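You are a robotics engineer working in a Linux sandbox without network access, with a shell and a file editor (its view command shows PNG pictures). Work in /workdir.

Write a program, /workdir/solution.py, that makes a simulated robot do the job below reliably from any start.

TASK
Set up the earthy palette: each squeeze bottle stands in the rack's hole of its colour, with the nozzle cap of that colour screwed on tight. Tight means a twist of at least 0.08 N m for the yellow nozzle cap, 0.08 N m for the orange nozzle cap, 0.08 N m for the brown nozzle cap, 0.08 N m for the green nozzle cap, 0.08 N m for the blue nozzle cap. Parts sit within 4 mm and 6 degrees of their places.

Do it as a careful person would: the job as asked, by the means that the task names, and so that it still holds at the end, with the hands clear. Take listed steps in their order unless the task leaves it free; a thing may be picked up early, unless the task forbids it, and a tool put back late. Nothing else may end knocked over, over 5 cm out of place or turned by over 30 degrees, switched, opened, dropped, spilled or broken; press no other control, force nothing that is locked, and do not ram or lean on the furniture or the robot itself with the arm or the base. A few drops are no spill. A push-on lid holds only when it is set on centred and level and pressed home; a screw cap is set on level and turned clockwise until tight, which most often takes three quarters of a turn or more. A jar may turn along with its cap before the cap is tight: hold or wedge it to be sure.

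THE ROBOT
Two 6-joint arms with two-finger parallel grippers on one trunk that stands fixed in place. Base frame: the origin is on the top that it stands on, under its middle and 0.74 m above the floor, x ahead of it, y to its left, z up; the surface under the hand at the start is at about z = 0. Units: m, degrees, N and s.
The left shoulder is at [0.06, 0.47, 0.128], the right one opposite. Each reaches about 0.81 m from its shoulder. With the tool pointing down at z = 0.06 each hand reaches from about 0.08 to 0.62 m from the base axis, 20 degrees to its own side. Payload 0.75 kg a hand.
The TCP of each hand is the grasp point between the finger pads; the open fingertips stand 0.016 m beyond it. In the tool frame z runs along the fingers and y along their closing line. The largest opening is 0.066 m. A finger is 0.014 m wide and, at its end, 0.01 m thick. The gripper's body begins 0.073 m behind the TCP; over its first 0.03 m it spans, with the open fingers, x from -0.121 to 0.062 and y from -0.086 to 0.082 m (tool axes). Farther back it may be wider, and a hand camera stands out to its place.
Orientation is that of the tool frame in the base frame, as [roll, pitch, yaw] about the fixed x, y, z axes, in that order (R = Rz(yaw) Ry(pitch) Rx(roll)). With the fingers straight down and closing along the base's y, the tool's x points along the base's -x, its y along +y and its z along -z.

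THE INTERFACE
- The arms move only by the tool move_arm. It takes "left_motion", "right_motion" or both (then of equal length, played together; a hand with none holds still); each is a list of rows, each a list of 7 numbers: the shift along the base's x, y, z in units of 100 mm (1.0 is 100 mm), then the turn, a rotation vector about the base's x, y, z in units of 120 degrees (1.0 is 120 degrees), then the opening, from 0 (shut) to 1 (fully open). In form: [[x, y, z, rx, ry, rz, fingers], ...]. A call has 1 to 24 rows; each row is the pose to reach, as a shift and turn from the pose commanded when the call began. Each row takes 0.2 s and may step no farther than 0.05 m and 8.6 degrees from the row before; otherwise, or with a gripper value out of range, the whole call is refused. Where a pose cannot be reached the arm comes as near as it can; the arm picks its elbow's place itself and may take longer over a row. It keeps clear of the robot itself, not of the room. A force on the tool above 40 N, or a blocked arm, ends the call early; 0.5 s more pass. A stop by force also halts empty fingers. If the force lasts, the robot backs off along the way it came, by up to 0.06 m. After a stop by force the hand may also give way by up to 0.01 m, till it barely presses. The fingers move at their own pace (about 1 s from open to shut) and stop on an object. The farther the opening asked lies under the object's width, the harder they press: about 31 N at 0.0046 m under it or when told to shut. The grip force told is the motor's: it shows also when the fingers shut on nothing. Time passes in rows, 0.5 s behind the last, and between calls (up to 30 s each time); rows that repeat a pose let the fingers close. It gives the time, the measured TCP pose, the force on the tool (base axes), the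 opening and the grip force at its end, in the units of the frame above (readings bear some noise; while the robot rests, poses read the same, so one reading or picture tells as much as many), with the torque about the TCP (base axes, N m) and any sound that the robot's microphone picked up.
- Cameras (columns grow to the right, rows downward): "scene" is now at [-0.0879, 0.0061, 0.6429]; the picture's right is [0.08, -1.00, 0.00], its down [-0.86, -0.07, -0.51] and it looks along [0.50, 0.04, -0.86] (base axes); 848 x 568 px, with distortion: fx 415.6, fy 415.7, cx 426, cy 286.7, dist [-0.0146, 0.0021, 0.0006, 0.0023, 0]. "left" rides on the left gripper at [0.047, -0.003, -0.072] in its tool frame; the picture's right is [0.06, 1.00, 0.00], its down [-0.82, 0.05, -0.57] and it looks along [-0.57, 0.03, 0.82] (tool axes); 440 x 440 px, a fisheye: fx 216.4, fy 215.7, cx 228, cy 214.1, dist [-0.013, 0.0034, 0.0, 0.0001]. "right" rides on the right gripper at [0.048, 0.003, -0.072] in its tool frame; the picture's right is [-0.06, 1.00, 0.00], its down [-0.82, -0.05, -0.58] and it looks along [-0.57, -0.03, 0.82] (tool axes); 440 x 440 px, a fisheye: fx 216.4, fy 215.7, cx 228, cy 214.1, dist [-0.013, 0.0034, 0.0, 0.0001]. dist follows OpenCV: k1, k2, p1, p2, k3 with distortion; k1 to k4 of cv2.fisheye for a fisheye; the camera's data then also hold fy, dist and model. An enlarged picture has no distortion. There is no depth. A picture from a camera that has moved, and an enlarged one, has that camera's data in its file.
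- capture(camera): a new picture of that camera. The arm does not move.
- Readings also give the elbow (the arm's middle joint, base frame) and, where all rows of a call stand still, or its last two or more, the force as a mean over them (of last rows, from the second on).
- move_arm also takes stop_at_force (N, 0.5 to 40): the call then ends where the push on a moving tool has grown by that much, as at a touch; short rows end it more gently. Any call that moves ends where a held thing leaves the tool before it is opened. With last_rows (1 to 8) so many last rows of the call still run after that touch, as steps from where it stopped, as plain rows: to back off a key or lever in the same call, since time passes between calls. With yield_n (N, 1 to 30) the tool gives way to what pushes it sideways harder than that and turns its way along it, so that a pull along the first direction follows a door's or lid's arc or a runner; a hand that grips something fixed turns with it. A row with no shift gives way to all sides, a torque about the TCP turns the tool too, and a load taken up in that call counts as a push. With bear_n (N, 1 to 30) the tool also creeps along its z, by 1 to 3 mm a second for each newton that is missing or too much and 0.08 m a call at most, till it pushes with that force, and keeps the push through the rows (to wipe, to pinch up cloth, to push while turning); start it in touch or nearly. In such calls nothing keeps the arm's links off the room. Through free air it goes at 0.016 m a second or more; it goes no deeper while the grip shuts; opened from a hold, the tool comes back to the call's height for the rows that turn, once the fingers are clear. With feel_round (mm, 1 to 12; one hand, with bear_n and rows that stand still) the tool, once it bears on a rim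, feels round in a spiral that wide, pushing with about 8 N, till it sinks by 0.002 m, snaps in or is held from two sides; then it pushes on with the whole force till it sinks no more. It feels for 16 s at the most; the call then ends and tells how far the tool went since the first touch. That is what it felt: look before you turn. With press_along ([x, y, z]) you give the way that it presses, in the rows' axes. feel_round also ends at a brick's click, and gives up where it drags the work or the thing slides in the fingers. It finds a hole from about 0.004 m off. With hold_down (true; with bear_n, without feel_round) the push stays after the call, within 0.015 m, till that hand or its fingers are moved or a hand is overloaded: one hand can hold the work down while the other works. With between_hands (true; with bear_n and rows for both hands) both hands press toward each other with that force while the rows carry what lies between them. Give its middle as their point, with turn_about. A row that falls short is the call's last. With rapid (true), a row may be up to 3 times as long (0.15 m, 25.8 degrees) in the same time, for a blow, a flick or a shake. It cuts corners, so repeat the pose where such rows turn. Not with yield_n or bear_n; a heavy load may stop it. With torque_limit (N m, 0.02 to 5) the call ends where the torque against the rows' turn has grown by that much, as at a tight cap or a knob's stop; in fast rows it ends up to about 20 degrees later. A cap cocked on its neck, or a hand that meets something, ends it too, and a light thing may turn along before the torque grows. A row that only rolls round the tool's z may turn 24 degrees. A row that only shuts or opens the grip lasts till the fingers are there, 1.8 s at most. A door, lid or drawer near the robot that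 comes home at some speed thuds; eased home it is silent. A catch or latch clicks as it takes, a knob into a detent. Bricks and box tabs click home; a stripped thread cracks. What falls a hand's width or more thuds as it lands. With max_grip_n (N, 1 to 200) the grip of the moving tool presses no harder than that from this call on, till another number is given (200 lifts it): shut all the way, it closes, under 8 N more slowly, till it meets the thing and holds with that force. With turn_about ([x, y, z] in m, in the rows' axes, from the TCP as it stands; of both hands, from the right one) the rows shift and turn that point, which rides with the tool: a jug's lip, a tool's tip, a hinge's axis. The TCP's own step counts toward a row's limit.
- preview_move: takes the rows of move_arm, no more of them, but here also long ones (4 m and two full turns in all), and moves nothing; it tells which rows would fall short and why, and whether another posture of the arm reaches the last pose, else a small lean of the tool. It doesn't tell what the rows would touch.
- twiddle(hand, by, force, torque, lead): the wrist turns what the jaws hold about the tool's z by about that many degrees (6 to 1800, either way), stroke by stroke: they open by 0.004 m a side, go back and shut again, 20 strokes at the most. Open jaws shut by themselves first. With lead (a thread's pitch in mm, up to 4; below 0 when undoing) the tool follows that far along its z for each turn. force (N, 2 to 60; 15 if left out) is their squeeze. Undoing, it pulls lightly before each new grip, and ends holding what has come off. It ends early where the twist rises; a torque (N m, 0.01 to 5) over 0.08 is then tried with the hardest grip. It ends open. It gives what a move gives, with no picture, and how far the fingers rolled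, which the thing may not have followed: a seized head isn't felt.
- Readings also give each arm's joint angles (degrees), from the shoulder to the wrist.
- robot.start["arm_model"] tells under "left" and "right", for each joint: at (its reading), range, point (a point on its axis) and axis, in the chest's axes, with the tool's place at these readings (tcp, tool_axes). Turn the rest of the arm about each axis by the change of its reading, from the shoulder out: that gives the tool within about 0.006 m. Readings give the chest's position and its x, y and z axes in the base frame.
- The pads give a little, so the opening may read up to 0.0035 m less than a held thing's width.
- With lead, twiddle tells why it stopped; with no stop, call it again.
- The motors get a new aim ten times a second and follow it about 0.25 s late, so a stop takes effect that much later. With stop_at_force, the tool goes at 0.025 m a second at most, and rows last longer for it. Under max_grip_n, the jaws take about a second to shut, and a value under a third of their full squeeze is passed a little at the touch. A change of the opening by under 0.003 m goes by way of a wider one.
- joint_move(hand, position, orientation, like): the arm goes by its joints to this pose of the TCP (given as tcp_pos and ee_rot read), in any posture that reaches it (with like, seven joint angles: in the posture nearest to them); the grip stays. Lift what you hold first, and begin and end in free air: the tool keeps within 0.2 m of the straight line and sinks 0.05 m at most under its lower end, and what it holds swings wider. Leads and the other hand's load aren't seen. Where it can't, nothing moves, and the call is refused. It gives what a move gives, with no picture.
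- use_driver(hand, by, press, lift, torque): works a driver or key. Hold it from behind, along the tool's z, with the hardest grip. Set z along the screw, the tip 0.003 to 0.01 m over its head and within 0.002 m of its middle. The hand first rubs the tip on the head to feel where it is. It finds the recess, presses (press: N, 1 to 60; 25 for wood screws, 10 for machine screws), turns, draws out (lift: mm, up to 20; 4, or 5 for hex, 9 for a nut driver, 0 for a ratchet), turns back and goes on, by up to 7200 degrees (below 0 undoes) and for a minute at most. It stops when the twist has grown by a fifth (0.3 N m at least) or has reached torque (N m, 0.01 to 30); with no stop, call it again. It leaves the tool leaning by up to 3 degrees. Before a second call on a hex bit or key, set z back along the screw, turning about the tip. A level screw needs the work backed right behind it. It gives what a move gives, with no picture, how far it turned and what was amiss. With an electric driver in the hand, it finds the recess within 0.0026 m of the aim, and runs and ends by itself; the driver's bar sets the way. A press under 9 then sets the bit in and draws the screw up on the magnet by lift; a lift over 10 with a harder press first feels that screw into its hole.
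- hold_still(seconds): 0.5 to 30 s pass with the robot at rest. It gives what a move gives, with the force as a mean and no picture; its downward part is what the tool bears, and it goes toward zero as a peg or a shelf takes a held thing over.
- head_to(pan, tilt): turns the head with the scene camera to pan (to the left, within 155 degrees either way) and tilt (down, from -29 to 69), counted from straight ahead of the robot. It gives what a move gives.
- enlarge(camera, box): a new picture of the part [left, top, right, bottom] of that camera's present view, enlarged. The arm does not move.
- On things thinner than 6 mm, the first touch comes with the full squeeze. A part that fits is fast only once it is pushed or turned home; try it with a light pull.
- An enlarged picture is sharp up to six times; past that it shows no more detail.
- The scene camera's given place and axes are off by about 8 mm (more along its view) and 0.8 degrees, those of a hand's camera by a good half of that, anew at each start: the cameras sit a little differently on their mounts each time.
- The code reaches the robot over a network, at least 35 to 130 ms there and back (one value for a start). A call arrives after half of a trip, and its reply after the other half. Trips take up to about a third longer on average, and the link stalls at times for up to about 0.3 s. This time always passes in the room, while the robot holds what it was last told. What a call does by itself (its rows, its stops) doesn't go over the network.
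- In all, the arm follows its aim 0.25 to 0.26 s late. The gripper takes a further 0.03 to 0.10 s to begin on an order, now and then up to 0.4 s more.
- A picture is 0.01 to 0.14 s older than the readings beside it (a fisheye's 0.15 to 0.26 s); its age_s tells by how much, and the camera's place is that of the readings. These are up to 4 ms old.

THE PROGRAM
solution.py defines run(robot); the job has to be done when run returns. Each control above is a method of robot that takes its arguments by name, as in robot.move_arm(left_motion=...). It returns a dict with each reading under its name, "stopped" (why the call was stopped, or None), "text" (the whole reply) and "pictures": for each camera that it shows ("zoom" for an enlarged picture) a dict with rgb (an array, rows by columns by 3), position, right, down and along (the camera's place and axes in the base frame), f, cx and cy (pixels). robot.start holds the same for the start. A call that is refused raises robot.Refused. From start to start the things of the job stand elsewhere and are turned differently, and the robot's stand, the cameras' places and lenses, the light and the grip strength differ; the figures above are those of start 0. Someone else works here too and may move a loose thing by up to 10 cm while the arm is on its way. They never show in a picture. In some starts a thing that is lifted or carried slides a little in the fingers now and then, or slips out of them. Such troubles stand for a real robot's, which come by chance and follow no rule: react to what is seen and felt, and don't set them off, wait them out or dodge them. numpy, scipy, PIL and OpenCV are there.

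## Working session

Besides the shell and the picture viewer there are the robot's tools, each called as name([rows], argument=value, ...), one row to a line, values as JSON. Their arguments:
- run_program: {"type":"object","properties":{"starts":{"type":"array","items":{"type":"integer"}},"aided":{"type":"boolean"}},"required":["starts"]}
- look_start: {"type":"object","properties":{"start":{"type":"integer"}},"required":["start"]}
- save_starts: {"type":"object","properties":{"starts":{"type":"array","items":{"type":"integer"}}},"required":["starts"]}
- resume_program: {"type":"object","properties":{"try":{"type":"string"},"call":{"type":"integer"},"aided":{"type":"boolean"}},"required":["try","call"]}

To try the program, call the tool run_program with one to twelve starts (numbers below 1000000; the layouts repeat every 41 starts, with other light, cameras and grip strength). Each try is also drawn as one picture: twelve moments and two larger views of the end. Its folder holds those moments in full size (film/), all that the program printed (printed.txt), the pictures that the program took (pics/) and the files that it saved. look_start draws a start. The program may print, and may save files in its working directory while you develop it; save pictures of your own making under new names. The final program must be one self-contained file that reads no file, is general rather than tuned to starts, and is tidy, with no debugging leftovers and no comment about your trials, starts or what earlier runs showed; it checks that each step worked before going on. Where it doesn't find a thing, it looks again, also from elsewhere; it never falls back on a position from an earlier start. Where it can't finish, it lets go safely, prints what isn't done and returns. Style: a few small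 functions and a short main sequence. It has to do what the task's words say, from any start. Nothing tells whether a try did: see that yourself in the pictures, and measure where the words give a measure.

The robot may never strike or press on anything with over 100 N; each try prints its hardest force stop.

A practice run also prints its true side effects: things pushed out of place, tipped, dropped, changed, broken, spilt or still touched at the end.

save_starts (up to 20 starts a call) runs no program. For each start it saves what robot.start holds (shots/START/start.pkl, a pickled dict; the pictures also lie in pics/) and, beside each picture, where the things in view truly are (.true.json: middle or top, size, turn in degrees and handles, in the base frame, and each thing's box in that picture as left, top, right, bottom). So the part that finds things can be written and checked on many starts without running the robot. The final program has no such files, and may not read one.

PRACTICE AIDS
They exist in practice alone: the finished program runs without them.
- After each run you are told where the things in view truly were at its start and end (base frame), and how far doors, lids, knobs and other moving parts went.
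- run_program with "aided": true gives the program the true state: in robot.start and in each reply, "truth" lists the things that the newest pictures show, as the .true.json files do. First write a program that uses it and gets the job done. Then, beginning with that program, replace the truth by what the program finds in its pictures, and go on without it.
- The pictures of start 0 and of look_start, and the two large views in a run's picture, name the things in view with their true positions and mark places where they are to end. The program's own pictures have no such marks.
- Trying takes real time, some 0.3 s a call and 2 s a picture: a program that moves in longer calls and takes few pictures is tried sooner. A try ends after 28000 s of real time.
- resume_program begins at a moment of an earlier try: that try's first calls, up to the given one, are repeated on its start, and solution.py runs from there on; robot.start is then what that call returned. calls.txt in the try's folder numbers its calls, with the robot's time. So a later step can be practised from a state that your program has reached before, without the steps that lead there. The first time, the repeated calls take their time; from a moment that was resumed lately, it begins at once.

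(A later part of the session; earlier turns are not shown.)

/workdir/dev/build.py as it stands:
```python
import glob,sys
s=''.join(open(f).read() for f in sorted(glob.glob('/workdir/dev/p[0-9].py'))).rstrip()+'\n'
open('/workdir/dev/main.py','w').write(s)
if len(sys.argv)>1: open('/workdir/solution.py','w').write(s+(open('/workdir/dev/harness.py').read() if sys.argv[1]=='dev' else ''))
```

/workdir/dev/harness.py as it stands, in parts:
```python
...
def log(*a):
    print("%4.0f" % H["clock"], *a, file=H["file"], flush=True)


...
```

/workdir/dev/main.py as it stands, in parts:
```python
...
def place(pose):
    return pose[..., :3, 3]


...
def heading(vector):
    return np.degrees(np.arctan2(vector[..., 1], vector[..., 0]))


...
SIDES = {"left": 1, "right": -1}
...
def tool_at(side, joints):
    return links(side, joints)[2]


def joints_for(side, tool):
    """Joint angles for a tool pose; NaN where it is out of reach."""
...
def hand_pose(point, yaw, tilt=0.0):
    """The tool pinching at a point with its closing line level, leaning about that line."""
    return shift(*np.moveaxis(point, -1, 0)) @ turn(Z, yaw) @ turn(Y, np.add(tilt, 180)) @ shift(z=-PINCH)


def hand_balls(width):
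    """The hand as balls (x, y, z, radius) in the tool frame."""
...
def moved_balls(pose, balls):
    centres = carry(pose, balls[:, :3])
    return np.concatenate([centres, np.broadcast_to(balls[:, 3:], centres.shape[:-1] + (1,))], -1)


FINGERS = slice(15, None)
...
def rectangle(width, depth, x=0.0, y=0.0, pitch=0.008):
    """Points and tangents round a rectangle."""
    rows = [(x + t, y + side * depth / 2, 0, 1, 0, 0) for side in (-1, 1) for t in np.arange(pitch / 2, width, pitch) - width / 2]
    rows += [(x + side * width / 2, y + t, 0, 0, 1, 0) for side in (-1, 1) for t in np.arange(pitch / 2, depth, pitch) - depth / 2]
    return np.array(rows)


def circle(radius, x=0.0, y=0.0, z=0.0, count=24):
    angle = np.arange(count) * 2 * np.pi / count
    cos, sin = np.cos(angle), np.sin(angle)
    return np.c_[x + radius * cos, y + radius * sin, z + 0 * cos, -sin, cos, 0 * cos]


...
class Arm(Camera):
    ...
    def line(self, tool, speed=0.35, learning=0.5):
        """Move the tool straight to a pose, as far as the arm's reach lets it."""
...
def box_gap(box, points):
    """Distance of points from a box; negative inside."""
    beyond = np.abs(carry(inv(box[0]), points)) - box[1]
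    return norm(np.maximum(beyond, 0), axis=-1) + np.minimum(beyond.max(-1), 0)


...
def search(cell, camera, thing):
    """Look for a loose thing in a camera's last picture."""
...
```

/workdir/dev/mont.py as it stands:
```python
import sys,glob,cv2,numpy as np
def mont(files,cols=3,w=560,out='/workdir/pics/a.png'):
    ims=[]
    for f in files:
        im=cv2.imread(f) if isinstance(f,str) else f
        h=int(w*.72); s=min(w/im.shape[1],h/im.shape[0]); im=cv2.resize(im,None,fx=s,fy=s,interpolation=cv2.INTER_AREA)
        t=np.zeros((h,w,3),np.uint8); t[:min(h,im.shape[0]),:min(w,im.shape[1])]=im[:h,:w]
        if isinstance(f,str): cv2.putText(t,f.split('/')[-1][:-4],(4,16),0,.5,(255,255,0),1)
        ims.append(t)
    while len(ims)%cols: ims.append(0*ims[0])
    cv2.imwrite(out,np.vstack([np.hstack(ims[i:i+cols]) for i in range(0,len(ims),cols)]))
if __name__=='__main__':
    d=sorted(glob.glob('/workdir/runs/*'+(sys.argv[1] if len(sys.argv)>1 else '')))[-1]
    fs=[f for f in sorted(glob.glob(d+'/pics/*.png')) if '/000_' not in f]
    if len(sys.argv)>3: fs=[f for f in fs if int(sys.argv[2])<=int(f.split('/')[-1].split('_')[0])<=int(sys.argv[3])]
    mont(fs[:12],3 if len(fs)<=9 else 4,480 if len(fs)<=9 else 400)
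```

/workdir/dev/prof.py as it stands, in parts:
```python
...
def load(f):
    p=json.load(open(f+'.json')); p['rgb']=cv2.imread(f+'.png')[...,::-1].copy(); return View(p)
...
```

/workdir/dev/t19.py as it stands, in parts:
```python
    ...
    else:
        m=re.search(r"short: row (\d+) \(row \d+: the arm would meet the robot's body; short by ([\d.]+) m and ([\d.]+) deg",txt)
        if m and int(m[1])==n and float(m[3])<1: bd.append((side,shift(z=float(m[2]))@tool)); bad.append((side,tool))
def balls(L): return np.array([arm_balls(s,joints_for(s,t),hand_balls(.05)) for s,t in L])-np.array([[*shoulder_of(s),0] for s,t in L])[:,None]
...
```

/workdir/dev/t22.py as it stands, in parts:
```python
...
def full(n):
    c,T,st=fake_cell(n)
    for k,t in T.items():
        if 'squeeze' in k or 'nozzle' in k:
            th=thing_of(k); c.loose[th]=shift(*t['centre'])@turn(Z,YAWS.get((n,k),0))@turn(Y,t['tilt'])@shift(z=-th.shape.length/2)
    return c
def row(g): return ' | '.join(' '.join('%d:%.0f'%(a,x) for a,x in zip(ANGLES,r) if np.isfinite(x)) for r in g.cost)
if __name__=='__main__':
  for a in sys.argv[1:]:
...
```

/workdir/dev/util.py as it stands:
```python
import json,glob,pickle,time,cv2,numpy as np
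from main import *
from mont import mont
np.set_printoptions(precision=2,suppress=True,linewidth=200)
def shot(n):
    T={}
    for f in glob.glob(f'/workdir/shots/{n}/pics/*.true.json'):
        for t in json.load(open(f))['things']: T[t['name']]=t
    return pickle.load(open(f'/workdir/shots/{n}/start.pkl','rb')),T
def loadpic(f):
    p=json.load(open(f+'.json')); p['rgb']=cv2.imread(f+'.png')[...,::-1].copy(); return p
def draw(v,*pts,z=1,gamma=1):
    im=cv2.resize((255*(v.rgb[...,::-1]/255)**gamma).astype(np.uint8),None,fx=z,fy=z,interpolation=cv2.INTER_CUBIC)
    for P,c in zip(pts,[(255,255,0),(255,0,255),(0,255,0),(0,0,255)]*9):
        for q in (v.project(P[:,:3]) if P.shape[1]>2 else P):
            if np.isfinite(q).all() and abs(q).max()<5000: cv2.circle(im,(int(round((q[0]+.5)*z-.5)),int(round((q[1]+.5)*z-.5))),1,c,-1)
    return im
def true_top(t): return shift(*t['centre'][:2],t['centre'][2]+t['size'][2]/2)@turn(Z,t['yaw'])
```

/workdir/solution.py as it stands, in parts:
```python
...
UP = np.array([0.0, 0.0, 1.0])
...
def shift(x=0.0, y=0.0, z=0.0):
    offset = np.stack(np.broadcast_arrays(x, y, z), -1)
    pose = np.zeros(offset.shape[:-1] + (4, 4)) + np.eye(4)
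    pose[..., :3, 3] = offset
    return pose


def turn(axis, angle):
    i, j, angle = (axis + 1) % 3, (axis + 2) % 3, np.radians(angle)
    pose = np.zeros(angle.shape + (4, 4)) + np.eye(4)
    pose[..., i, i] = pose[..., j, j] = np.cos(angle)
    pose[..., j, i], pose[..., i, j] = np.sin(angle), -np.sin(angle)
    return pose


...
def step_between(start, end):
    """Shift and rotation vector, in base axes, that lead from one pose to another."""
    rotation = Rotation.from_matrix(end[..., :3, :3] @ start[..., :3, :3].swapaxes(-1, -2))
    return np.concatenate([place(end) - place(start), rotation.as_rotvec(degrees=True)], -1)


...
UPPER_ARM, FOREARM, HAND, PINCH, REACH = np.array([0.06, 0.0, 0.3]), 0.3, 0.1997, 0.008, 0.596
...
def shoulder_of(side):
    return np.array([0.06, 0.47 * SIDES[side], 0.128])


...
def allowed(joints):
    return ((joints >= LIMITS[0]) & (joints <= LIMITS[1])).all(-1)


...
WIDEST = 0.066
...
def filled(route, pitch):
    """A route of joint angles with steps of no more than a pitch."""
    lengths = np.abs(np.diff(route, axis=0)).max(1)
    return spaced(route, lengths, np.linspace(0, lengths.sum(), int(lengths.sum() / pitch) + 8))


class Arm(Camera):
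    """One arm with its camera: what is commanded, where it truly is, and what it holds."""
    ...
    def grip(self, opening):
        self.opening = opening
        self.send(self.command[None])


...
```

View /workdir/pics/a.png

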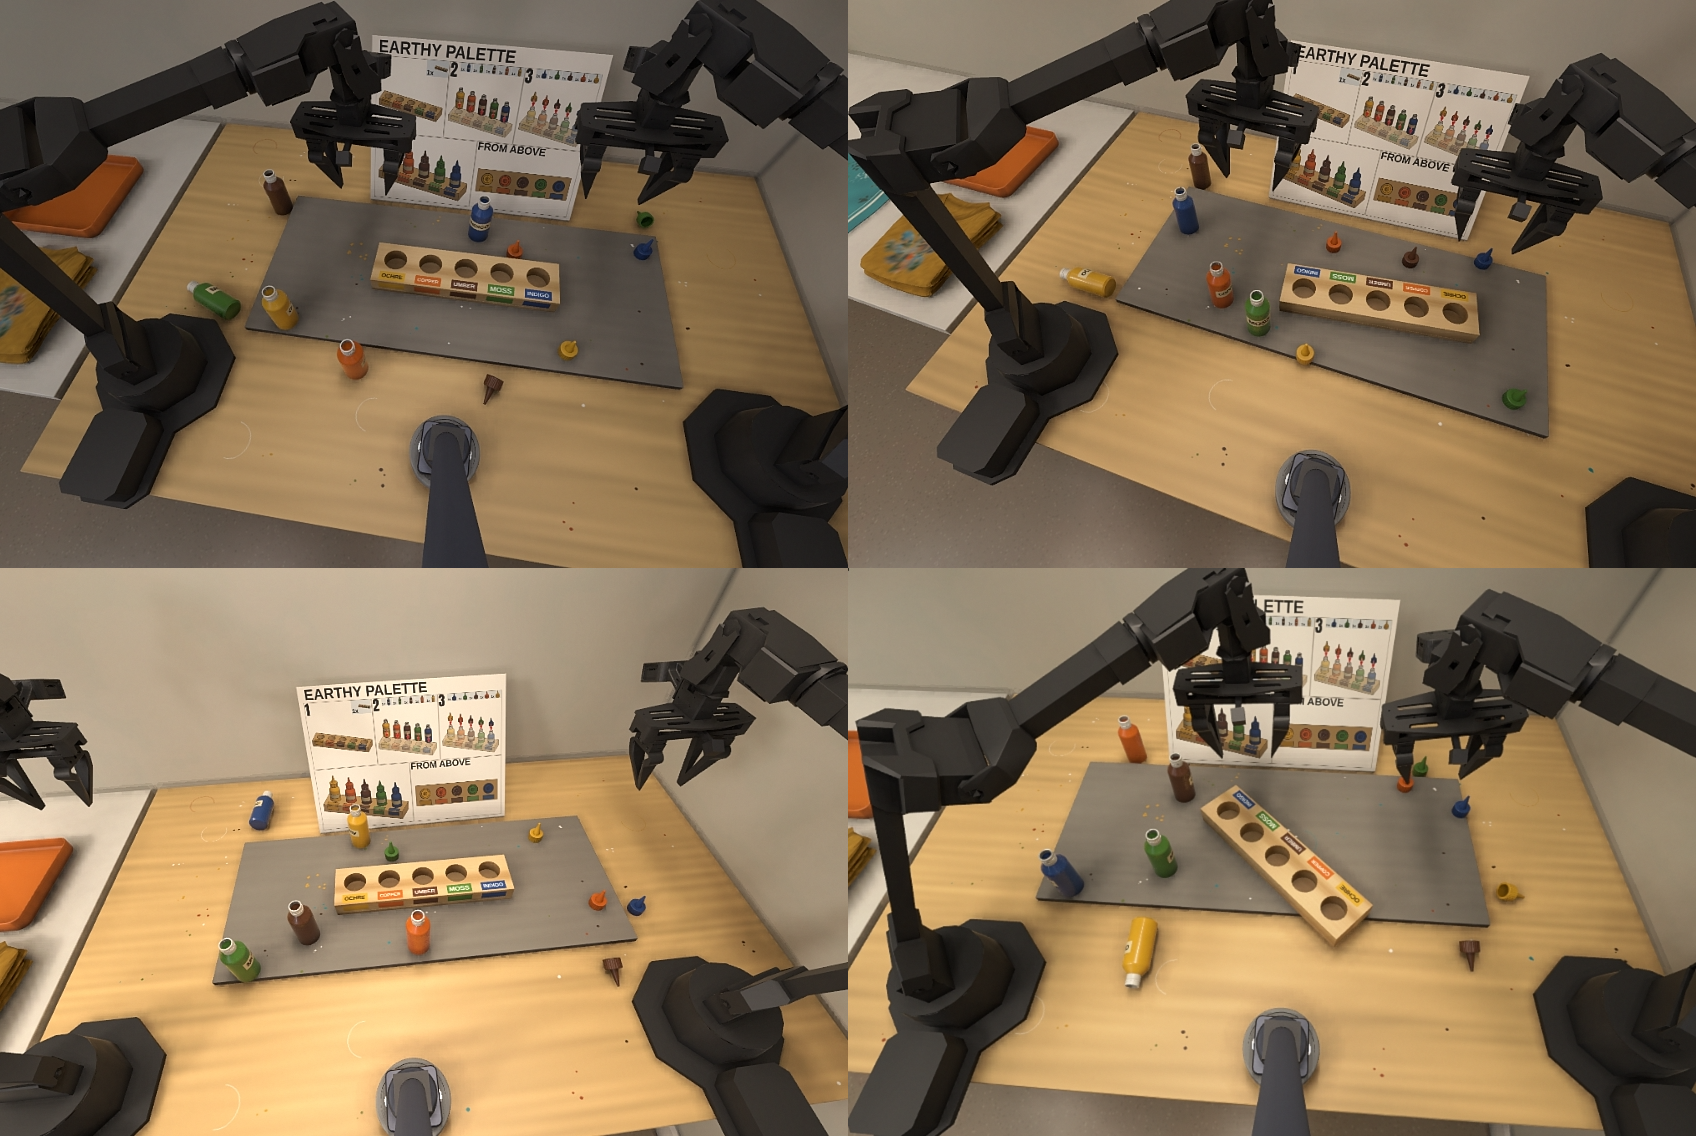

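```bash
cd /workdir/dev; cat > t25.py <<'E'
from fake import *
import glob,re
np.set_printoptions(precision=1,suppress=True,linewidth=200)
for f in sorted(glob.glob('/workdir/runs/03[12]*/log.txt')):
    for l in open(f):
        m=re.search(r'cal (left|right) \[([^\]]*)\]',l)
        if m:
            e=np.array(m[2].split(),float)[:6]; s=m[1]
            t=hand_pose(np.array([.205,.47*SIDES[s],.02]),90); j=joints_for(s,t)
            print(f[14:26],s,e,(place(tool_at(s,j-e))-place(t))*1000)
from t19 import *
Bo=balls(ok); sg=np.array([SIDES[s] for s,t in ok]); P=Bo[:,24:].copy(); P[...,1]*=-sg[:,None]
P=P.reshape(-1,4); P=P[(P[:,2]<-.04)]
im=np.full((700,700,3),255,np.uint8)
for p in P: cv2.circle(im,(int(200+p[0]*2000),int(450-p[1]*2000)),int(p[3]*2000),(200,150,100),-1)
Bb=balls(bd); sg=np.array([SIDES[s] for s,t in bd]); P=Bb[:,24:].copy(); P[...,1]*=-sg[:,None]; P=P.reshape(-1,4); P=P[(P[:,2]<-.04)]
for p in P: cv2.circle(im,(int(200+p[0]*2000),int(450-p[1]*2000)),int(p[3]*2000),(100,150,200),1)
cv2.rectangle(im,(200-128,450-228),(200+228,450+228),(0,0,255),1); cv2.circle(im,(200,450),4,(0,0,0),-1)
cv2.imwrite('/workdir/pics/a.png',im)
E
OMP_NUM_THREADS=1 python t25.py; ls ../runs/033_start15; grep -l prev.pkl *.py ../*.py
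```

```text
031_start1/l left [ 0.4 -0.   0.1 -1.9  0.2  1. ] [1.5 4.  0.5]
031_start1/l right [ 0.8  0.  -0.  -2.2  0.3 -1.8] [1.2 3.8 0.1]
031_start20/ left [-0.2 -0.3 -0.1 -0.1 -1.4 -1.4] [-6.1  0.8 -1.1]
031_start20/ right [-0.6  0.7  0.3  0.5  0.1  1.2] [3.6 0.2 3. ]
031_start25/ left [-0.4  0.4 -0.1  2.2  0.1 -1.8] [ 0.5 -4.8  0.7]
031_start25/ right [ 2.1 -0.2  0.  -4.1 -2.2  0.4] [-7.4  6.2 -0. ]
031_start26/ left [ 1.   0.1  0.1 -2.7  0.2  1.9] [1.8 4.6 0.8]
031_start26/ right [ 0.2  0.2  0.  -0.5 -0.1 -1.8] [0.  0.8 0.5]
032_start1/l left [ 0.5 -0.1  0.2 -1.9  0.2  1.1] [2.  3.7 0.6]
032_start1/l right [ 0.8  0.  -0.1 -2.2  0.3 -1.9] [ 0.5  3.8 -0.3]
032_start11/ left [-1.8 -0.1 -0.6  2.  -2.8  2.5] [-13.9  -1.4  -2.2]
032_start11/ right [-0.8  0.4 -0.7 -0.5  1.9  0.1] [ 2.5  3.3 -1.7]
032_start15/ left [ 0.5  0.4 -0.9 -2.1  0.6 -1.1] [-3.3  4.3 -2.5]
032_start15/ right [ 0.7  0.2 -0.  -2.5 -0.2  3.1] [-0.2  4.9  0.6]
032_start20/ left [-0.2  0.3 -0.1  0.1 -1.  -1.5] [-3.7  0.2  0.4]
032_start20/ right [-0.5  0.1  0.   0.9  0.1  1.3] [ 0.6 -1.1  0.3]
032_start4/l left [ 0.3 -0.2  0.1 -0.4  1.3 -8.3] [ 4.9  0.3 -0.1]
032_start4/l right [ 0.7  0.   0.1 -0.8 -0.4 -0. ] [-0.7  0.4  0.4]
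calls.txt
film
film.png
pics
prev.pkl
printed.txt
solution.py
t19.py
t8.py
t9.py
```

View /workdir/pics/a.png

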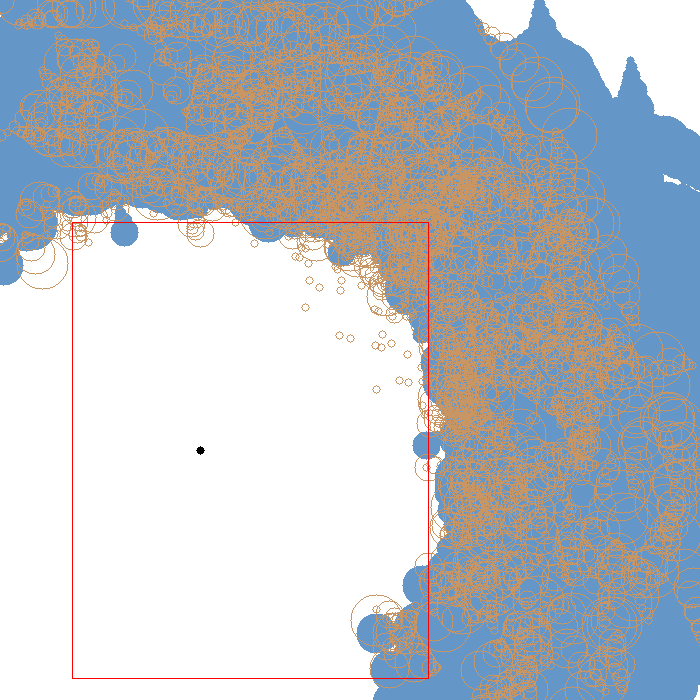

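```bash
cd /workdir; cat runs/033_start15/solution.py | tail -50; cat runs/033_start15/printed.txt | tail; cat dev/util.py
```

```text
        return True
    move = next_move(cell, cell.held()) if cell.held() else next_move(cell, bottles) or next_move(cell, caps)
    if move is None:
        return False
    if not cell.held():
        pick(cell, move)
    (fit_in if move.final else set_down)(cell, move)
    return True


def run(robot):
    cell, setbacks, upset = Cell(robot), 0, False
    for _ in range(80):
        try:
            if upset:
                recover(cell)
            upset = False
            if setbacks > 20 and not cell.held():
                break
            take_stock(cell)
            if not next_step(cell):
                break
        except (Setback, robot.Refused) as setback:
            print("Setback:", setback)
            setbacks, upset = setbacks + 1, True
    undone = [thing for thing in THINGS if thing not in (cell.tight if thing.shape is CAP else cell.placed)]
    print("Not done: " + ", ".join(f"{thing.colour} {thing.shape.name}" for thing in undone) if undone else "Done.")


import re, pickle
def run(robot):
    rng = np.random.default_rng(1); out = []; texts = {}
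    arms = [Arm(robot, s) for s in SIDES]; t0 = time.time()
    while len(out) < 900 and time.time() - t0 < 480:
        arm = arms[len(out) % 4 == 3]; side = arm.side
        r, a = rng.uniform(0.08, 0.27), rng.uniform(-125, 40) * SIDES[side]
        p = shoulder_of(side) * [1, 1, 0] + r * turn(Z, a)[:3, 0] + UP * rng.uniform(0.01, 0.08)
        tool = hand_pose(p, rng.uniform(0, 360), rng.uniform(-62, 62))
        tools = shift(z=np.array([0.16, 0.08, 0]))@tool; q = joints_for(side, tools)
        if not allowed(q).all() or np.abs(np.diff(q, axis=0)).max() > 50: continue
        B = arm_balls(side, q, hand_balls(.05))[:, 9:]; base = moved_balls(shift(*shoulder_of(side)), BASE_BALLS)
        g = (norm(B[:, :, None, :3] - base[:, :3], axis=-1) - base[:, 3] - B[:, :, None, 3]).min((1, 2))
        if not -0.03 < g[2] < 0.05: continue
        path = filled(np.array([arm.command, q[0]]), 60)[1:]
        st = step_between(tool_at(side, arm.command), np.concatenate([tool_at(side, path), tools[1:]]))
        rows = np.c_[st * np.repeat([10, 1 / 120], 3), np.full(len(st), .05 / WIDEST)]
        try: txt = robot.preview_move(**{side + "_motion": rows.tolist()})["text"]
        except Exception as e: txt = "ERR " + str(e)
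        out.append((side, tool, len(rows), txt))
    pickle.dump(out, open("prev.pkl", "wb")); print(len(out))
900
import json,glob,pickle,time,cv2,numpy as np
from main import *
from mont import mont
np.set_printoptions(precision=2,suppress=True,linewidth=200)
def shot(n):
    T={}
    for f in glob.glob(f'/workdir/shots/{n}/pics/*.true.json'):
        for t in json.load(open(f))['things']: T[t['name']]=t
    return pickle.load(open(f'/workdir/shots/{n}/start.pkl','rb')),T
def loadpic(f):
    p=json.load(open(f+'.json')); p['rgb']=cv2.imread(f+'.png')[...,::-1].copy(); return p
def draw(v,*pts,z=1,gamma=1):
    im=cv2.resize((255*(v.rgb[...,::-1]/255)**gamma).astype(np.uint8),None,fx=z,fy=z,interpolation=cv2.INTER_CUBIC)
    for P,c in zip(pts,[(255,255,0),(255,0,255),(0,255,0),(0,0,255)]*9):
        for q in (v.project(P[:,:3]) if P.shape[1]>2 else P):
            if np.isfinite(q).all() and abs(q).max()<5000: cv2.circle(im,(int(round((q[0]+.5)*z-.5)),int(round((q[1]+.5)*z-.5))),1,c,-1)
    return im
def true_top(t): return shift(*t['centre'][:2],t['centre'][2]+t['size'][2]/2)@turn(Z,t['yaw'])
```

```bash
cd /workdir/dev; python build.py final; cat >> ../solution.py <<'E'


import re, pickle
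def run(robot):
    rng = np.random.default_rng(2); out = []
    arms = [Arm(robot, s) for s in SIDES]; t0 = time.time()
    while len(out) < 700 and time.time() - t0 < 500:
        arm = arms[len(out) % 4 == 3]; side = arm.side
        a = rng.uniform(-115, 35) * SIDES[side]; out_dir = turn(Z, a)[:3, 0]
        p = shoulder_of(side) * [1, 1, 0] + 0.1 * out_dir + UP * rng.uniform(0.012, 0.035)
        tool = hand_pose(p, rng.uniform(0, 360), rng.uniform(-55, 55)) @ shift(z=PINCH) @ turn(X, rng.uniform(-30, 30) * rng.integers(2)) @ shift(z=-PINCH)
        if tool[:3, 2] @ out_dir > 0.2: continue
        w = rng.choice([0, .036, .05, .066])
        tools = np.array([shift(*(0.11 * out_dir + 0.12 * UP)) @ tool, shift(*(0.11 * out_dir)) @ tool, tool]); q = joints_for(side, tools)
        if not allowed(q).all() or np.abs(np.diff(q, axis=0)).max() > 50: continue
        path = filled(np.array([arm.command, q[0]]), 60)[1:]
        st = step_between(tool_at(side, arm.command), np.concatenate([tool_at(side, path), tools[1:]]))
        rows = np.c_[st * np.repeat([10, 1 / 120], 3), np.full(len(st), w / WIDEST)]
        try: txt = robot.preview_move(**{side + "_motion": rows.tolist()})["text"]
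        except Exception as e: txt = "ERR " + str(e)
        out.append((side, tool, len(rows), txt, w, out_dir))
    pickle.dump(out, open("prev.pkl", "wb")); print(len(out))
E
```

```text
(no output)
```

run_program(starts=[15], aided=true)

```text
start 15: the program ran to its end; ended at 46 s after 702 calls; force stops 0; side effects: none; picture: runs/034_start15/film.png
truly, at the start (base frame, m): paint bottle rack middle [0.294, -0.021, 0.031], turned -91.0 degrees; yellow squeeze bottle middle [0.344, 0.29, 0.065], turned -134.0 degrees; orange squeeze bottle middle [0.153, 0.223, 0.065], turned -176.0 degrees; brown squeeze bottle middle [0.406, 0.087, 0.065], turned -61.0 degrees; green squeeze bottle middle [0.197, 0.4, 0.051], turned 36.0 degrees; blue squeeze bottle middle [0.161, 0.131, 0.065], turned -8.0 degrees; yellow nozzle cap middle [0.439, -0.037, 0.037], turned 60.0 degrees; orange nozzle cap middle [0.316, -0.312, 0.037], turned -153.0 degrees; brown nozzle cap middle [0.428, -0.215, 0.037], turned 148.0 degrees; green nozzle cap middle [0.162, -0.204, 0.037], turned 66.0 degrees; blue nozzle cap middle [0.212, -0.359, 0.037], turned 37.0 degrees; bottle work board middle [0.301, -0.021, 0.007], turned -91.0 degrees; palette leaflet middle [0.577, -0.002, 0.133], turned -90.0 degrees
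truly, at the end (base frame, m): paint bottle rack middle [0.294, -0.021, 0.031], turned -91.0 degrees; yellow squeeze bottle middle [0.344, 0.29, 0.065], turned -134.0 degrees; orange squeeze bottle middle [0.153, 0.223, 0.065], turned -176.0 degrees; brown squeeze bottle middle [0.406, 0.087, 0.065], turned -61.0 degrees; green squeeze bottle middle [0.197, 0.4, 0.051], turned 36.0 degrees; blue squeeze bottle middle [0.161, 0.131, 0.065], turned -8.0 degrees; yellow nozzle cap middle [0.439, -0.037, 0.037], turned 60.0 degrees; orange nozzle cap middle [0.316, -0.312, 0.037], turned -153.0 degrees; brown nozzle cap middle [0.428, -0.215, 0.037], turned 148.0 degrees; green nozzle cap middle [0.162, -0.204, 0.037], turned 66.0 degrees; blue nozzle cap middle [0.212, -0.359, 0.037], turned 37.0 degrees
700
```

```bash
cd /workdir/dev; cat > t26.py <<'E'
from fake import *
import re,collections
D=pickle.load(open('/workdir/runs/034_start15/prev.pkl','rb')); S=[]; cnt=collections.Counter()
for side,tool,n,txt,w,od in D:
    m=re.search(r"short: row (\d+) \(row \d+: the arm would meet the robot's body; short by ([\d.]+) m and ([\d.]+) deg",txt)
    if m and int(m[1])==n and float(m[3])<1.5: S.append((side,shift(*(od*float(m[2])))@tool,w,heading(od)*SIDES[side],float(m[2]))); cnt['ok']+=1
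    else: cnt[re.sub(r'[\d.]+','#',txt)[:150]]+=1
if __name__=='__main__':
    print(cnt.most_common(5)); print(collections.Counter(s[4] for s in S).most_common(20))
    im=np.full((800,1600,3),255,np.uint8)
    for side,tool,w,az,_ in S:
        B=moved_balls(tool,hand_balls(w)[FINGERS]); B[:,:2]-=shoulder_of(side)[:2]; B[:,1]*=-SIDES[side]
        col={0:(255,0,0),.036:(0,180,0),.05:(0,0,255),.066:(0,0,0)}[w]
        r=np.hypot(B[:,0],B[:,1]); k=(r-B[:,3]).argmin(); p=B[k,:2]*(1-B[k,3]/r[k])
        cv2.circle(im,(int(300+p[0]*3000),int(550-p[1]*3000)),2,col,-1)
        cv2.circle(im,(int(800+(r-B[:,3])[k]*4000),int(700-B[k,2]*4000)),2,col,-1)
    cv2.circle(im,(300,550),342,(200,200,200),1); cv2.line(im,(800+456,0),(800+456,800),(200,200,200)); cv2.line(im,(800,700),(1600,700),(200,200,200))
    cv2.imwrite('/workdir/pics/a.png',im)
E
OMP_NUM_THREADS=1 python t26.py
```

```text
[('ok', 661), ('right hand would fall short: row #, #, # (row #: joint # at its end (# is at the shoulder); short by # m and # degrees; no clear posture reaches the l', 11), ('left hand would fall short: row #, #, # (row #: joint # at its end (# is at the shoulder); short by # m and # degrees; no clear posture reaches the la', 10), ('left hand would fall short: row #, #, #, # (row #: joint # at its end (# is at the shoulder); short by # m and # degrees; no clear posture reaches the', 9), ('right hand would fall short: row #, #, #, # (row #: joint # at its end (# is at the shoulder); short by # m and # degrees; no clear posture reaches th', 4)]
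[(0.078, 19), (0.068, 18), (0.073, 18), (0.076, 18), (0.064, 17), (0.052, 17), (0.07, 15), (0.041, 15), (0.049, 15), (0.056, 14), (0.065, 13), (0.071, 13), (0.058, 12), (0.074, 12), (0.044, 12), (0.084, 12), (0.059, 12), (0.057, 12), (0.072, 11), (0.036, 11)]
```

View /workdir/pics/a.png

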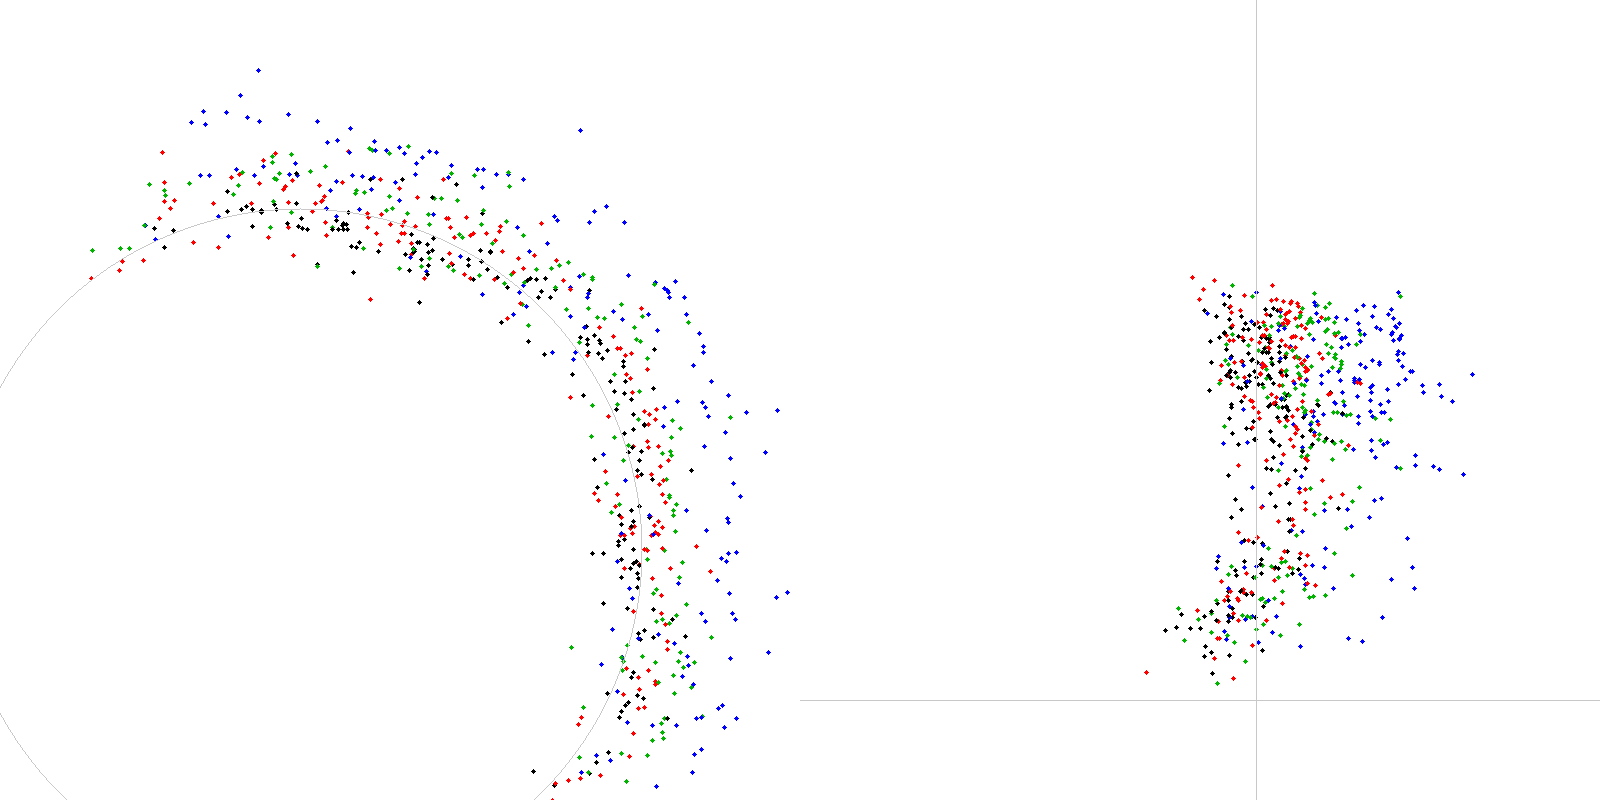

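```bash
cd /workdir/dev; cat > t27.py <<'E'
from fake import *
import re,collections,sys
D=pickle.load(open('/workdir/runs/%s/prev.pkl'%sys.argv[1],'rb')); S=[]
for side,tool,n,txt,w,od in D:
    m=re.search(r"short: row (\d+) \(row \d+: the arm would meet the robot's body; short by ([\d.]+) m and ([\d.]+) deg",txt)
    if m and int(m[1])==n and float(m[3])<1.5: S.append((side,shift(*(od*float(m[2])))@tool,w if len(sys.argv)>2 else .066))
B=np.array([moved_balls(t,hand_balls(w)) for s,t,w in S]); W=np.array([w for s,t,w in S])
for b,(s,t,w) in zip(B,S): b[:,:2]-=shoulder_of(s)[:2]; b[:,1]*=-SIDES[s]
def G(p):
    fr,sd,dg,top,slope,mb=p; C=B*1000
    flat=np.max([C[...,0]-fr,np.abs(C[...,1])-sd,(C[...,0]+np.abs(C[...,1]))/2**.5-dg],0)+slope*C[...,2]
    g=np.maximum(flat,C[...,2]-top)-C[...,3]; g[:,:15]+=mb; return g
def G2(p):
    cx,r,top,slope,mb,k=p; C=B*1000
    flat=(np.abs(C[...,0]-cx)**k+np.abs(C[...,1])**k)**(1/k)-r+slope*C[...,2]
    g=np.maximum(flat,C[...,2]-top)-C[...,3]; g[:,:15]+=mb; return g
for f,p0 in((G,[110,110,125,96,0,12.]),(G2,[0,112,96,0,12,2.5])):
    s=least_squares(lambda p:f(p).min(1),np.array(p0),loss='soft_l1',f_scale=2); g=f(s.x); print(s.x,s.cost,np.percentile(g.min(1),[0,2,10,50,90,98,100]),np.bincount(g.argmin(1)))
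    print([ (w,np.median(g.min(1)[W==w]).round(1)) for w in np.unique(W)])
g=G(least_squares(lambda p:G(p).min(1),np.array([110,110,125,96,0,12.]),loss='soft_l1',f_scale=2).x)
im=np.full((800,1600,3),255,np.uint8)
for b,gg in zip(B,g):
    k=gg.argmin(); r=np.hypot(*b[k,:2]); p=b[k,:2]*(1-b[k,3]/r); col=cv2.applyColorMap(np.uint8([[min(b[k,2]/.11,1)*255]]),cv2.COLORMAP_JET)[0,0].tolist()
    cv2.circle(im,(int(300+p[0]*3000),int(550-p[1]*3000)),3,col,-1)
    cv2.circle(im,(int(1200+gg[k]*12),int(700-b[k,2]*5000)),3,(0,0,255) if k<15 else (0,0,0),-1)
cv2.circle(im,(300,550),342,(200,200,200),1); cv2.line(im,(1200,0),(1200,800),(200,200,200)); cv2.line(im,(800,700),(1600,700),(200,200,200))
cv2.imwrite('/workdir/pics/a.png',im)
E
OMP_NUM_THREADS=1 python t27.py 034_start15
python - <<'E'
s=open('/workdir/solution.py').read()
s=s.replace("        w = rng.choice([0, .036, .05, .066])\n","        w = [.05, .036, 0][len(out) // 200]\n        if arm.opening != w: arm.grip(w)\n").replace("len(out) < 700","len(out) < 600")
open('/workdir/solution.py','w').write(s)
E
```

```text
[-78.46 -84.96 -71.11  60.62  -2.91   7.9 ] 2093.0666176387576 [-14.1   -6.44  -4.33  -0.     4.43   6.42  12.55] [  1   0   0   1   0   5   1   1   2   6   8   2   0   3   6   0   0   0   0   0   0   0   0   0   0   0   0   3   0   3   1  17  18  21  23  67  70 138 123  26  32  47  36]
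[(np.float64(0.066), np.float64(-0.0))]
[  3.65 103.    80.34  -0.07   6.03   2.43] 3289.030941860615 [-21.68 -10.17  -6.14   0.06   5.76   8.98  20.71] [ 5  0  4  0  0 11  0  0  0 17 24  0  0  0 20  7 11 50 36  0  0  0  0  0  0 12  9  4  0  3  2 10  7  9 14 24 45 62 54 33 42 81 65]
[(np.float64(0.066), np.float64(0.1))]
```

View /workdir/pics/a.png

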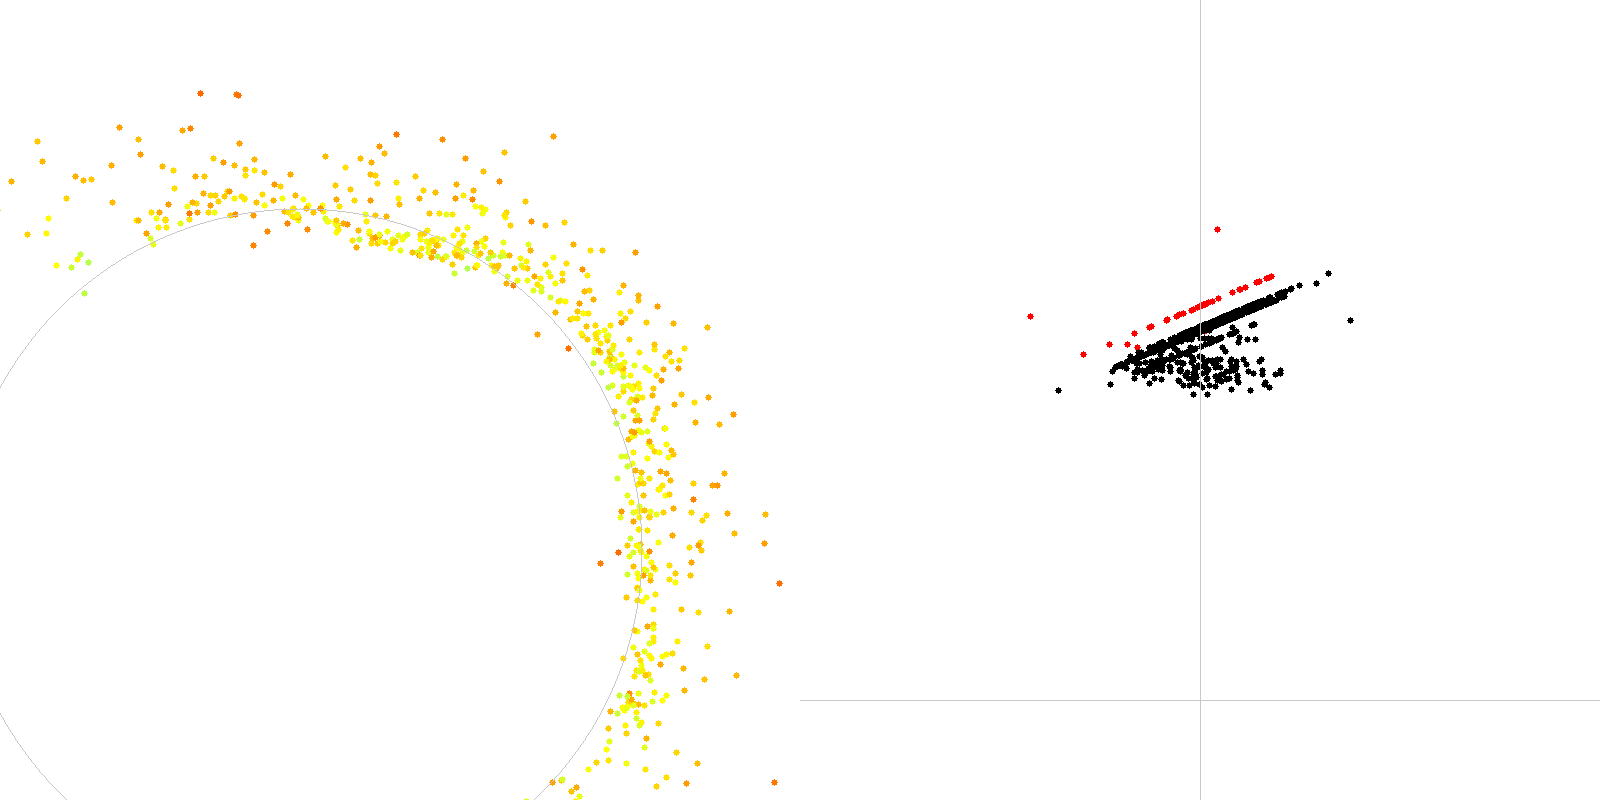

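run_program(starts=[15], aided=true)

```text
start 15: the program ran to its end; ended at 45 s after 608 calls; force stops 0; side effects: none; picture: runs/035_start15/film.png
truly, at the start (base frame, m): paint bottle rack middle [0.294, -0.021, 0.031], turned -91.0 degrees; yellow squeeze bottle middle [0.344, 0.29, 0.065], turned -134.0 degrees; orange squeeze bottle middle [0.153, 0.223, 0.065], turned -176.0 degrees; brown squeeze bottle middle [0.406, 0.087, 0.065], turned -61.0 degrees; green squeeze bottle middle [0.197, 0.4, 0.051], turned 36.0 degrees; blue squeeze bottle middle [0.161, 0.131, 0.065], turned -8.0 degrees; yellow nozzle cap middle [0.439, -0.037, 0.037], turned 60.0 degrees; orange nozzle cap middle [0.316, -0.312, 0.037], turned -153.0 degrees; brown nozzle cap middle [0.428, -0.215, 0.037], turned 148.0 degrees; green nozzle cap middle [0.162, -0.204, 0.037], turned 66.0 degrees; blue nozzle cap middle [0.212, -0.359, 0.037], turned 37.0 degrees; bottle work board middle [0.301, -0.021, 0.007], turned -91.0 degrees; palette leaflet middle [0.577, -0.002, 0.133], turned -90.0 degrees
truly, at the end (base frame, m): paint bottle rack middle [0.294, -0.021, 0.031], turned -91.0 degrees; yellow squeeze bottle middle [0.344, 0.29, 0.065], turned -134.0 degrees; orange squeeze bottle middle [0.153, 0.223, 0.065], turned -176.0 degrees; brown squeeze bottle middle [0.406, 0.087, 0.065], turned -61.0 degrees; green squeeze bottle middle [0.197, 0.4, 0.051], turned 36.0 degrees; blue squeeze bottle middle [0.161, 0.131, 0.065], turned -8.0 degrees; yellow nozzle cap middle [0.439, -0.037, 0.037], turned 60.0 degrees; orange nozzle cap middle [0.316, -0.312, 0.037], turned -153.0 degrees; brown nozzle cap middle [0.428, -0.215, 0.037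], turned 148.0 degrees; green nozzle cap middle [0.162, -0.204, 0.037], turned 66.0 degrees; blue nozzle cap middle [0.212, -0.359, 0.037], turned 37.0 degrees
600
```

```bash
cd /workdir/dev; cat > t27.py <<'E'
from fake import *
import re,collections,sys
def load(r):
    S=[]
    for side,tool,n,txt,w,od in pickle.load(open('/workdir/runs/%s/prev.pkl'%r,'rb')):
        m=re.search(r"short: row (\d+) \(row \d+: the arm would meet the robot's body; short by ([\d.]+) m and ([\d.]+) deg",txt)
        if m and int(m[1])==n and float(m[3])<1.5: S.append((side,shift(*(od*float(m[2])))@tool,w))
    return S
def balls(S,fix):
    B=np.array([moved_balls(t,hand_balls(fix or w)) for s,t,w in S])
    for b,(s,t,w) in zip(B,S): b[:,:2]-=shoulder_of(s)[:2]; b[:,1]*=-SIDES[s]
    return B
S1,S2=load('034_start15'),load('035_start15'); B=balls(S1,.066)
def G(p,B):
    fr,sd,dg,top,mb=p; C=B*1000
    flat=np.max([C[...,0]-fr,np.abs(C[...,1])-sd,(C[...,0]+np.abs(C[...,1]))/2**.5-dg],0)
    g=np.maximum(flat,C[...,2]-top)-C[...,3]; g[:,:15]+=mb; return g
def G2(p,B):
    cx,r,top,mb,k=p; C=B*1000
    flat=(np.abs(C[...,0]-cx)**k+np.abs(C[...,1])**k)**(1/k)-r
    g=np.maximum(flat,C[...,2]-top)-C[...,3]; g[:,:15]+=mb; return g
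if __name__=='__main__':
  for f,p0 in((G2,[0,112,96,12,2.5]),(G,[110,110,125,96,12.])):
    s=least_squares(lambda p:f(p,B).min(1),np.array(p0),loss='soft_l1',f_scale=2); g=f(s.x,B); print(s.x,s.cost,np.percentile(g.min(1),[0,2,10,50,90,98,100]))
    W=np.array([w for _,_,w in S2])
    for fix in (None,.066): print(fix,[(float(w),np.percentile(f(s.x,balls(S2,fix)).min(1)[W==w],[10,50,90]).round(1)) for w in np.unique(W)])
  im=np.full((800,1600,3),255,np.uint8)
  for b,gg in zip(B,g):
    k=gg.argmin(); r=np.hypot(*b[k,:2]); p=b[k,:2]*(1-b[k,3]/r); col=cv2.applyColorMap(np.uint8([[min(b[k,2]/.11,1)*255]]),cv2.COLORMAP_JET)[0,0].tolist()
    cv2.circle(im,(int(300+p[0]*3000),int(550-p[1]*3000)),3,col,-1)
    cv2.circle(im,(int(1200+gg[k]*12),int(700-b[k,2]*5000)),3,(0,0,255) if k<15 else (0,0,0),-1)
  cv2.circle(im,(300,550),342,(200,200,200),1); cv2.line(im,(1200,0),(1200,800),(200,200,200)); cv2.line(im,(800,700),(1600,700),(200,200,200))
  cv2.imwrite('/workdir/pics/a.png',im)
E
OMP_NUM_THREADS=1 python t27.py
```

```text
[  4.31 107.18  84.18   6.32   2.46] 3431.914793588837 [-25.59 -12.59  -6.22   0.01   5.88   8.89  19.39]
None [(0.0, array([-5.5,  0.4,  6.6])), (0.036, array([-5.7,  0.4,  4.7])), (0.05, array([-6.2,  0.2,  5.6]))]
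0.066 [(0.0, array([-26.1, -14.9,   0.8])), (0.036, array([-14. ,  -6.4,   1.1])), (0.05, array([-9.4, -4.4,  2.1]))]
[110.04 102.59 113.14  83.04   3.65] 3895.3218398849504 [-25.33 -12.43  -6.56   0.05   6.72  10.9   18.07]
None [(0.0, array([-5.6, -0.2,  5.2])), (0.036, array([-5.7,  0.1,  5.5])), (0.05, array([-7.5,  0.3,  6.7]))]
0.066 [(0.0, array([-25.6, -13.8,   0.6])), (0.036, array([-13.2,  -6.7,   0.8])), (0.05, array([-10.6,  -3.6,   2.8]))]
```

View /workdir/pics/a.png

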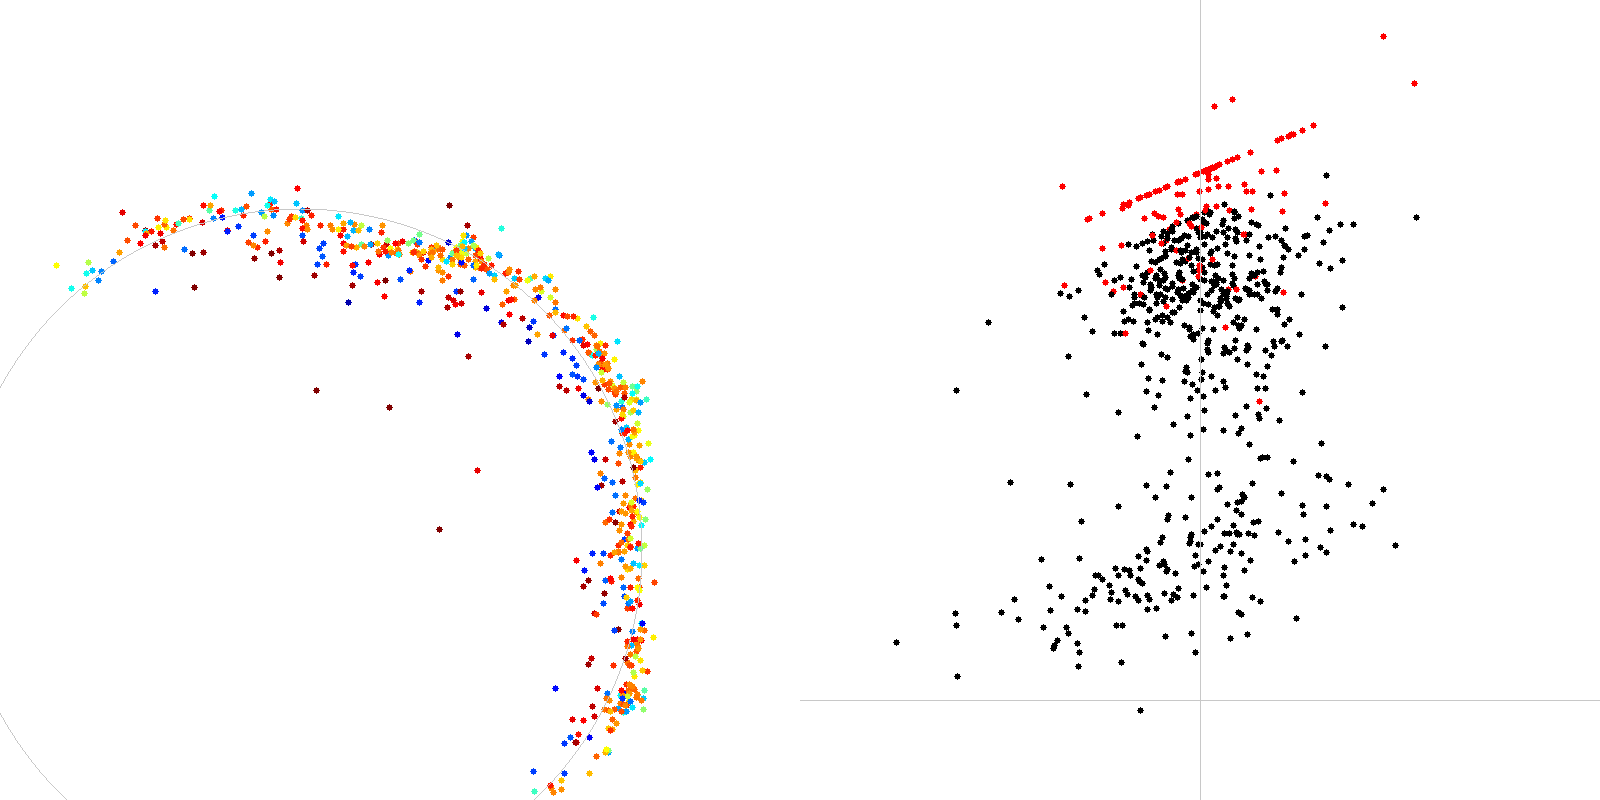

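```bash
cd /workdir/dev; cat > t28.py <<'E'
from t27 import *
import t19
B=np.vstack([balls(S1,.066),balls(S2,None),balls([(s,t,0) for s,t in t19.bd],.066)]); print(len(B))
def R(p,B):
    cx,hx,hy,cz,hz,rho,mb=p; C=B*1000
    g=box_gap((shift(cx,0,cz),np.abs([hx,hy,hz])),C[...,:3])-rho-C[...,3]; g[:,:15]+=mb; return g
def T(p,B):
    cx,h,cz,rho,mb=p; return R([cx,h,h,cz,0,rho,mb],B)
def T2(p,B):
    cx,h,cz,rho=p; return R([cx,h,h,cz,0,rho,0],B)
def Sp(p,B):
    C=B*1000; P=p[1:].reshape(-1,4); P=np.vstack([P,P*[1,-1,1,1]])
    g=(norm(C[:,:,None,:3]-P[:,:3],axis=-1)-P[:,3]).min(-1)-C[...,3]; g[:,:15]+=p[0]; return g
for f,p0 in((R,[0,60,60,45,5,45,5.]),(T,[0,60,45,45,5.]),(T2,[0,60,45,45.]),(Sp,[5,60,30,40,50,0,55,40,50,40,45,40,50,0,0,60,50.])):
    s=least_squares(lambda p:f(p,B).min(1),np.array(p0),loss='soft_l1',f_scale=2); g=f(s.x,B); print(s.x,round(s.cost),np.percentile(g.min(1),[0,2,10,50,90,98,100]))
E
OMP_NUM_THREADS=1 python t28.py
```

```text
1581
[-2.67 55.17 44.   51.76 -0.   58.26  4.19] 12779 [-21.27 -13.76  -8.59   0.08   9.31  15.45  21.7 ]
[ 6.46 32.89 45.95 73.17  4.82] 12308 [-24.45 -15.57  -9.21   0.05   8.02  13.51  19.56]
[ 6.38 34.57 43.03 71.04] 12703 [-23.99 -16.12  -9.47   0.03   8.26  14.33  21.71]
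[  4.43  74.43  31.62  58.14  42.17 -18.41  59.96  56.07  57.04  54.54  61.9   59.24  38.59  -0.     0.01  60.01  50.01] 7086 [-18.63 -10.3   -5.83  -0.02   5.51   8.44  20.08]
```

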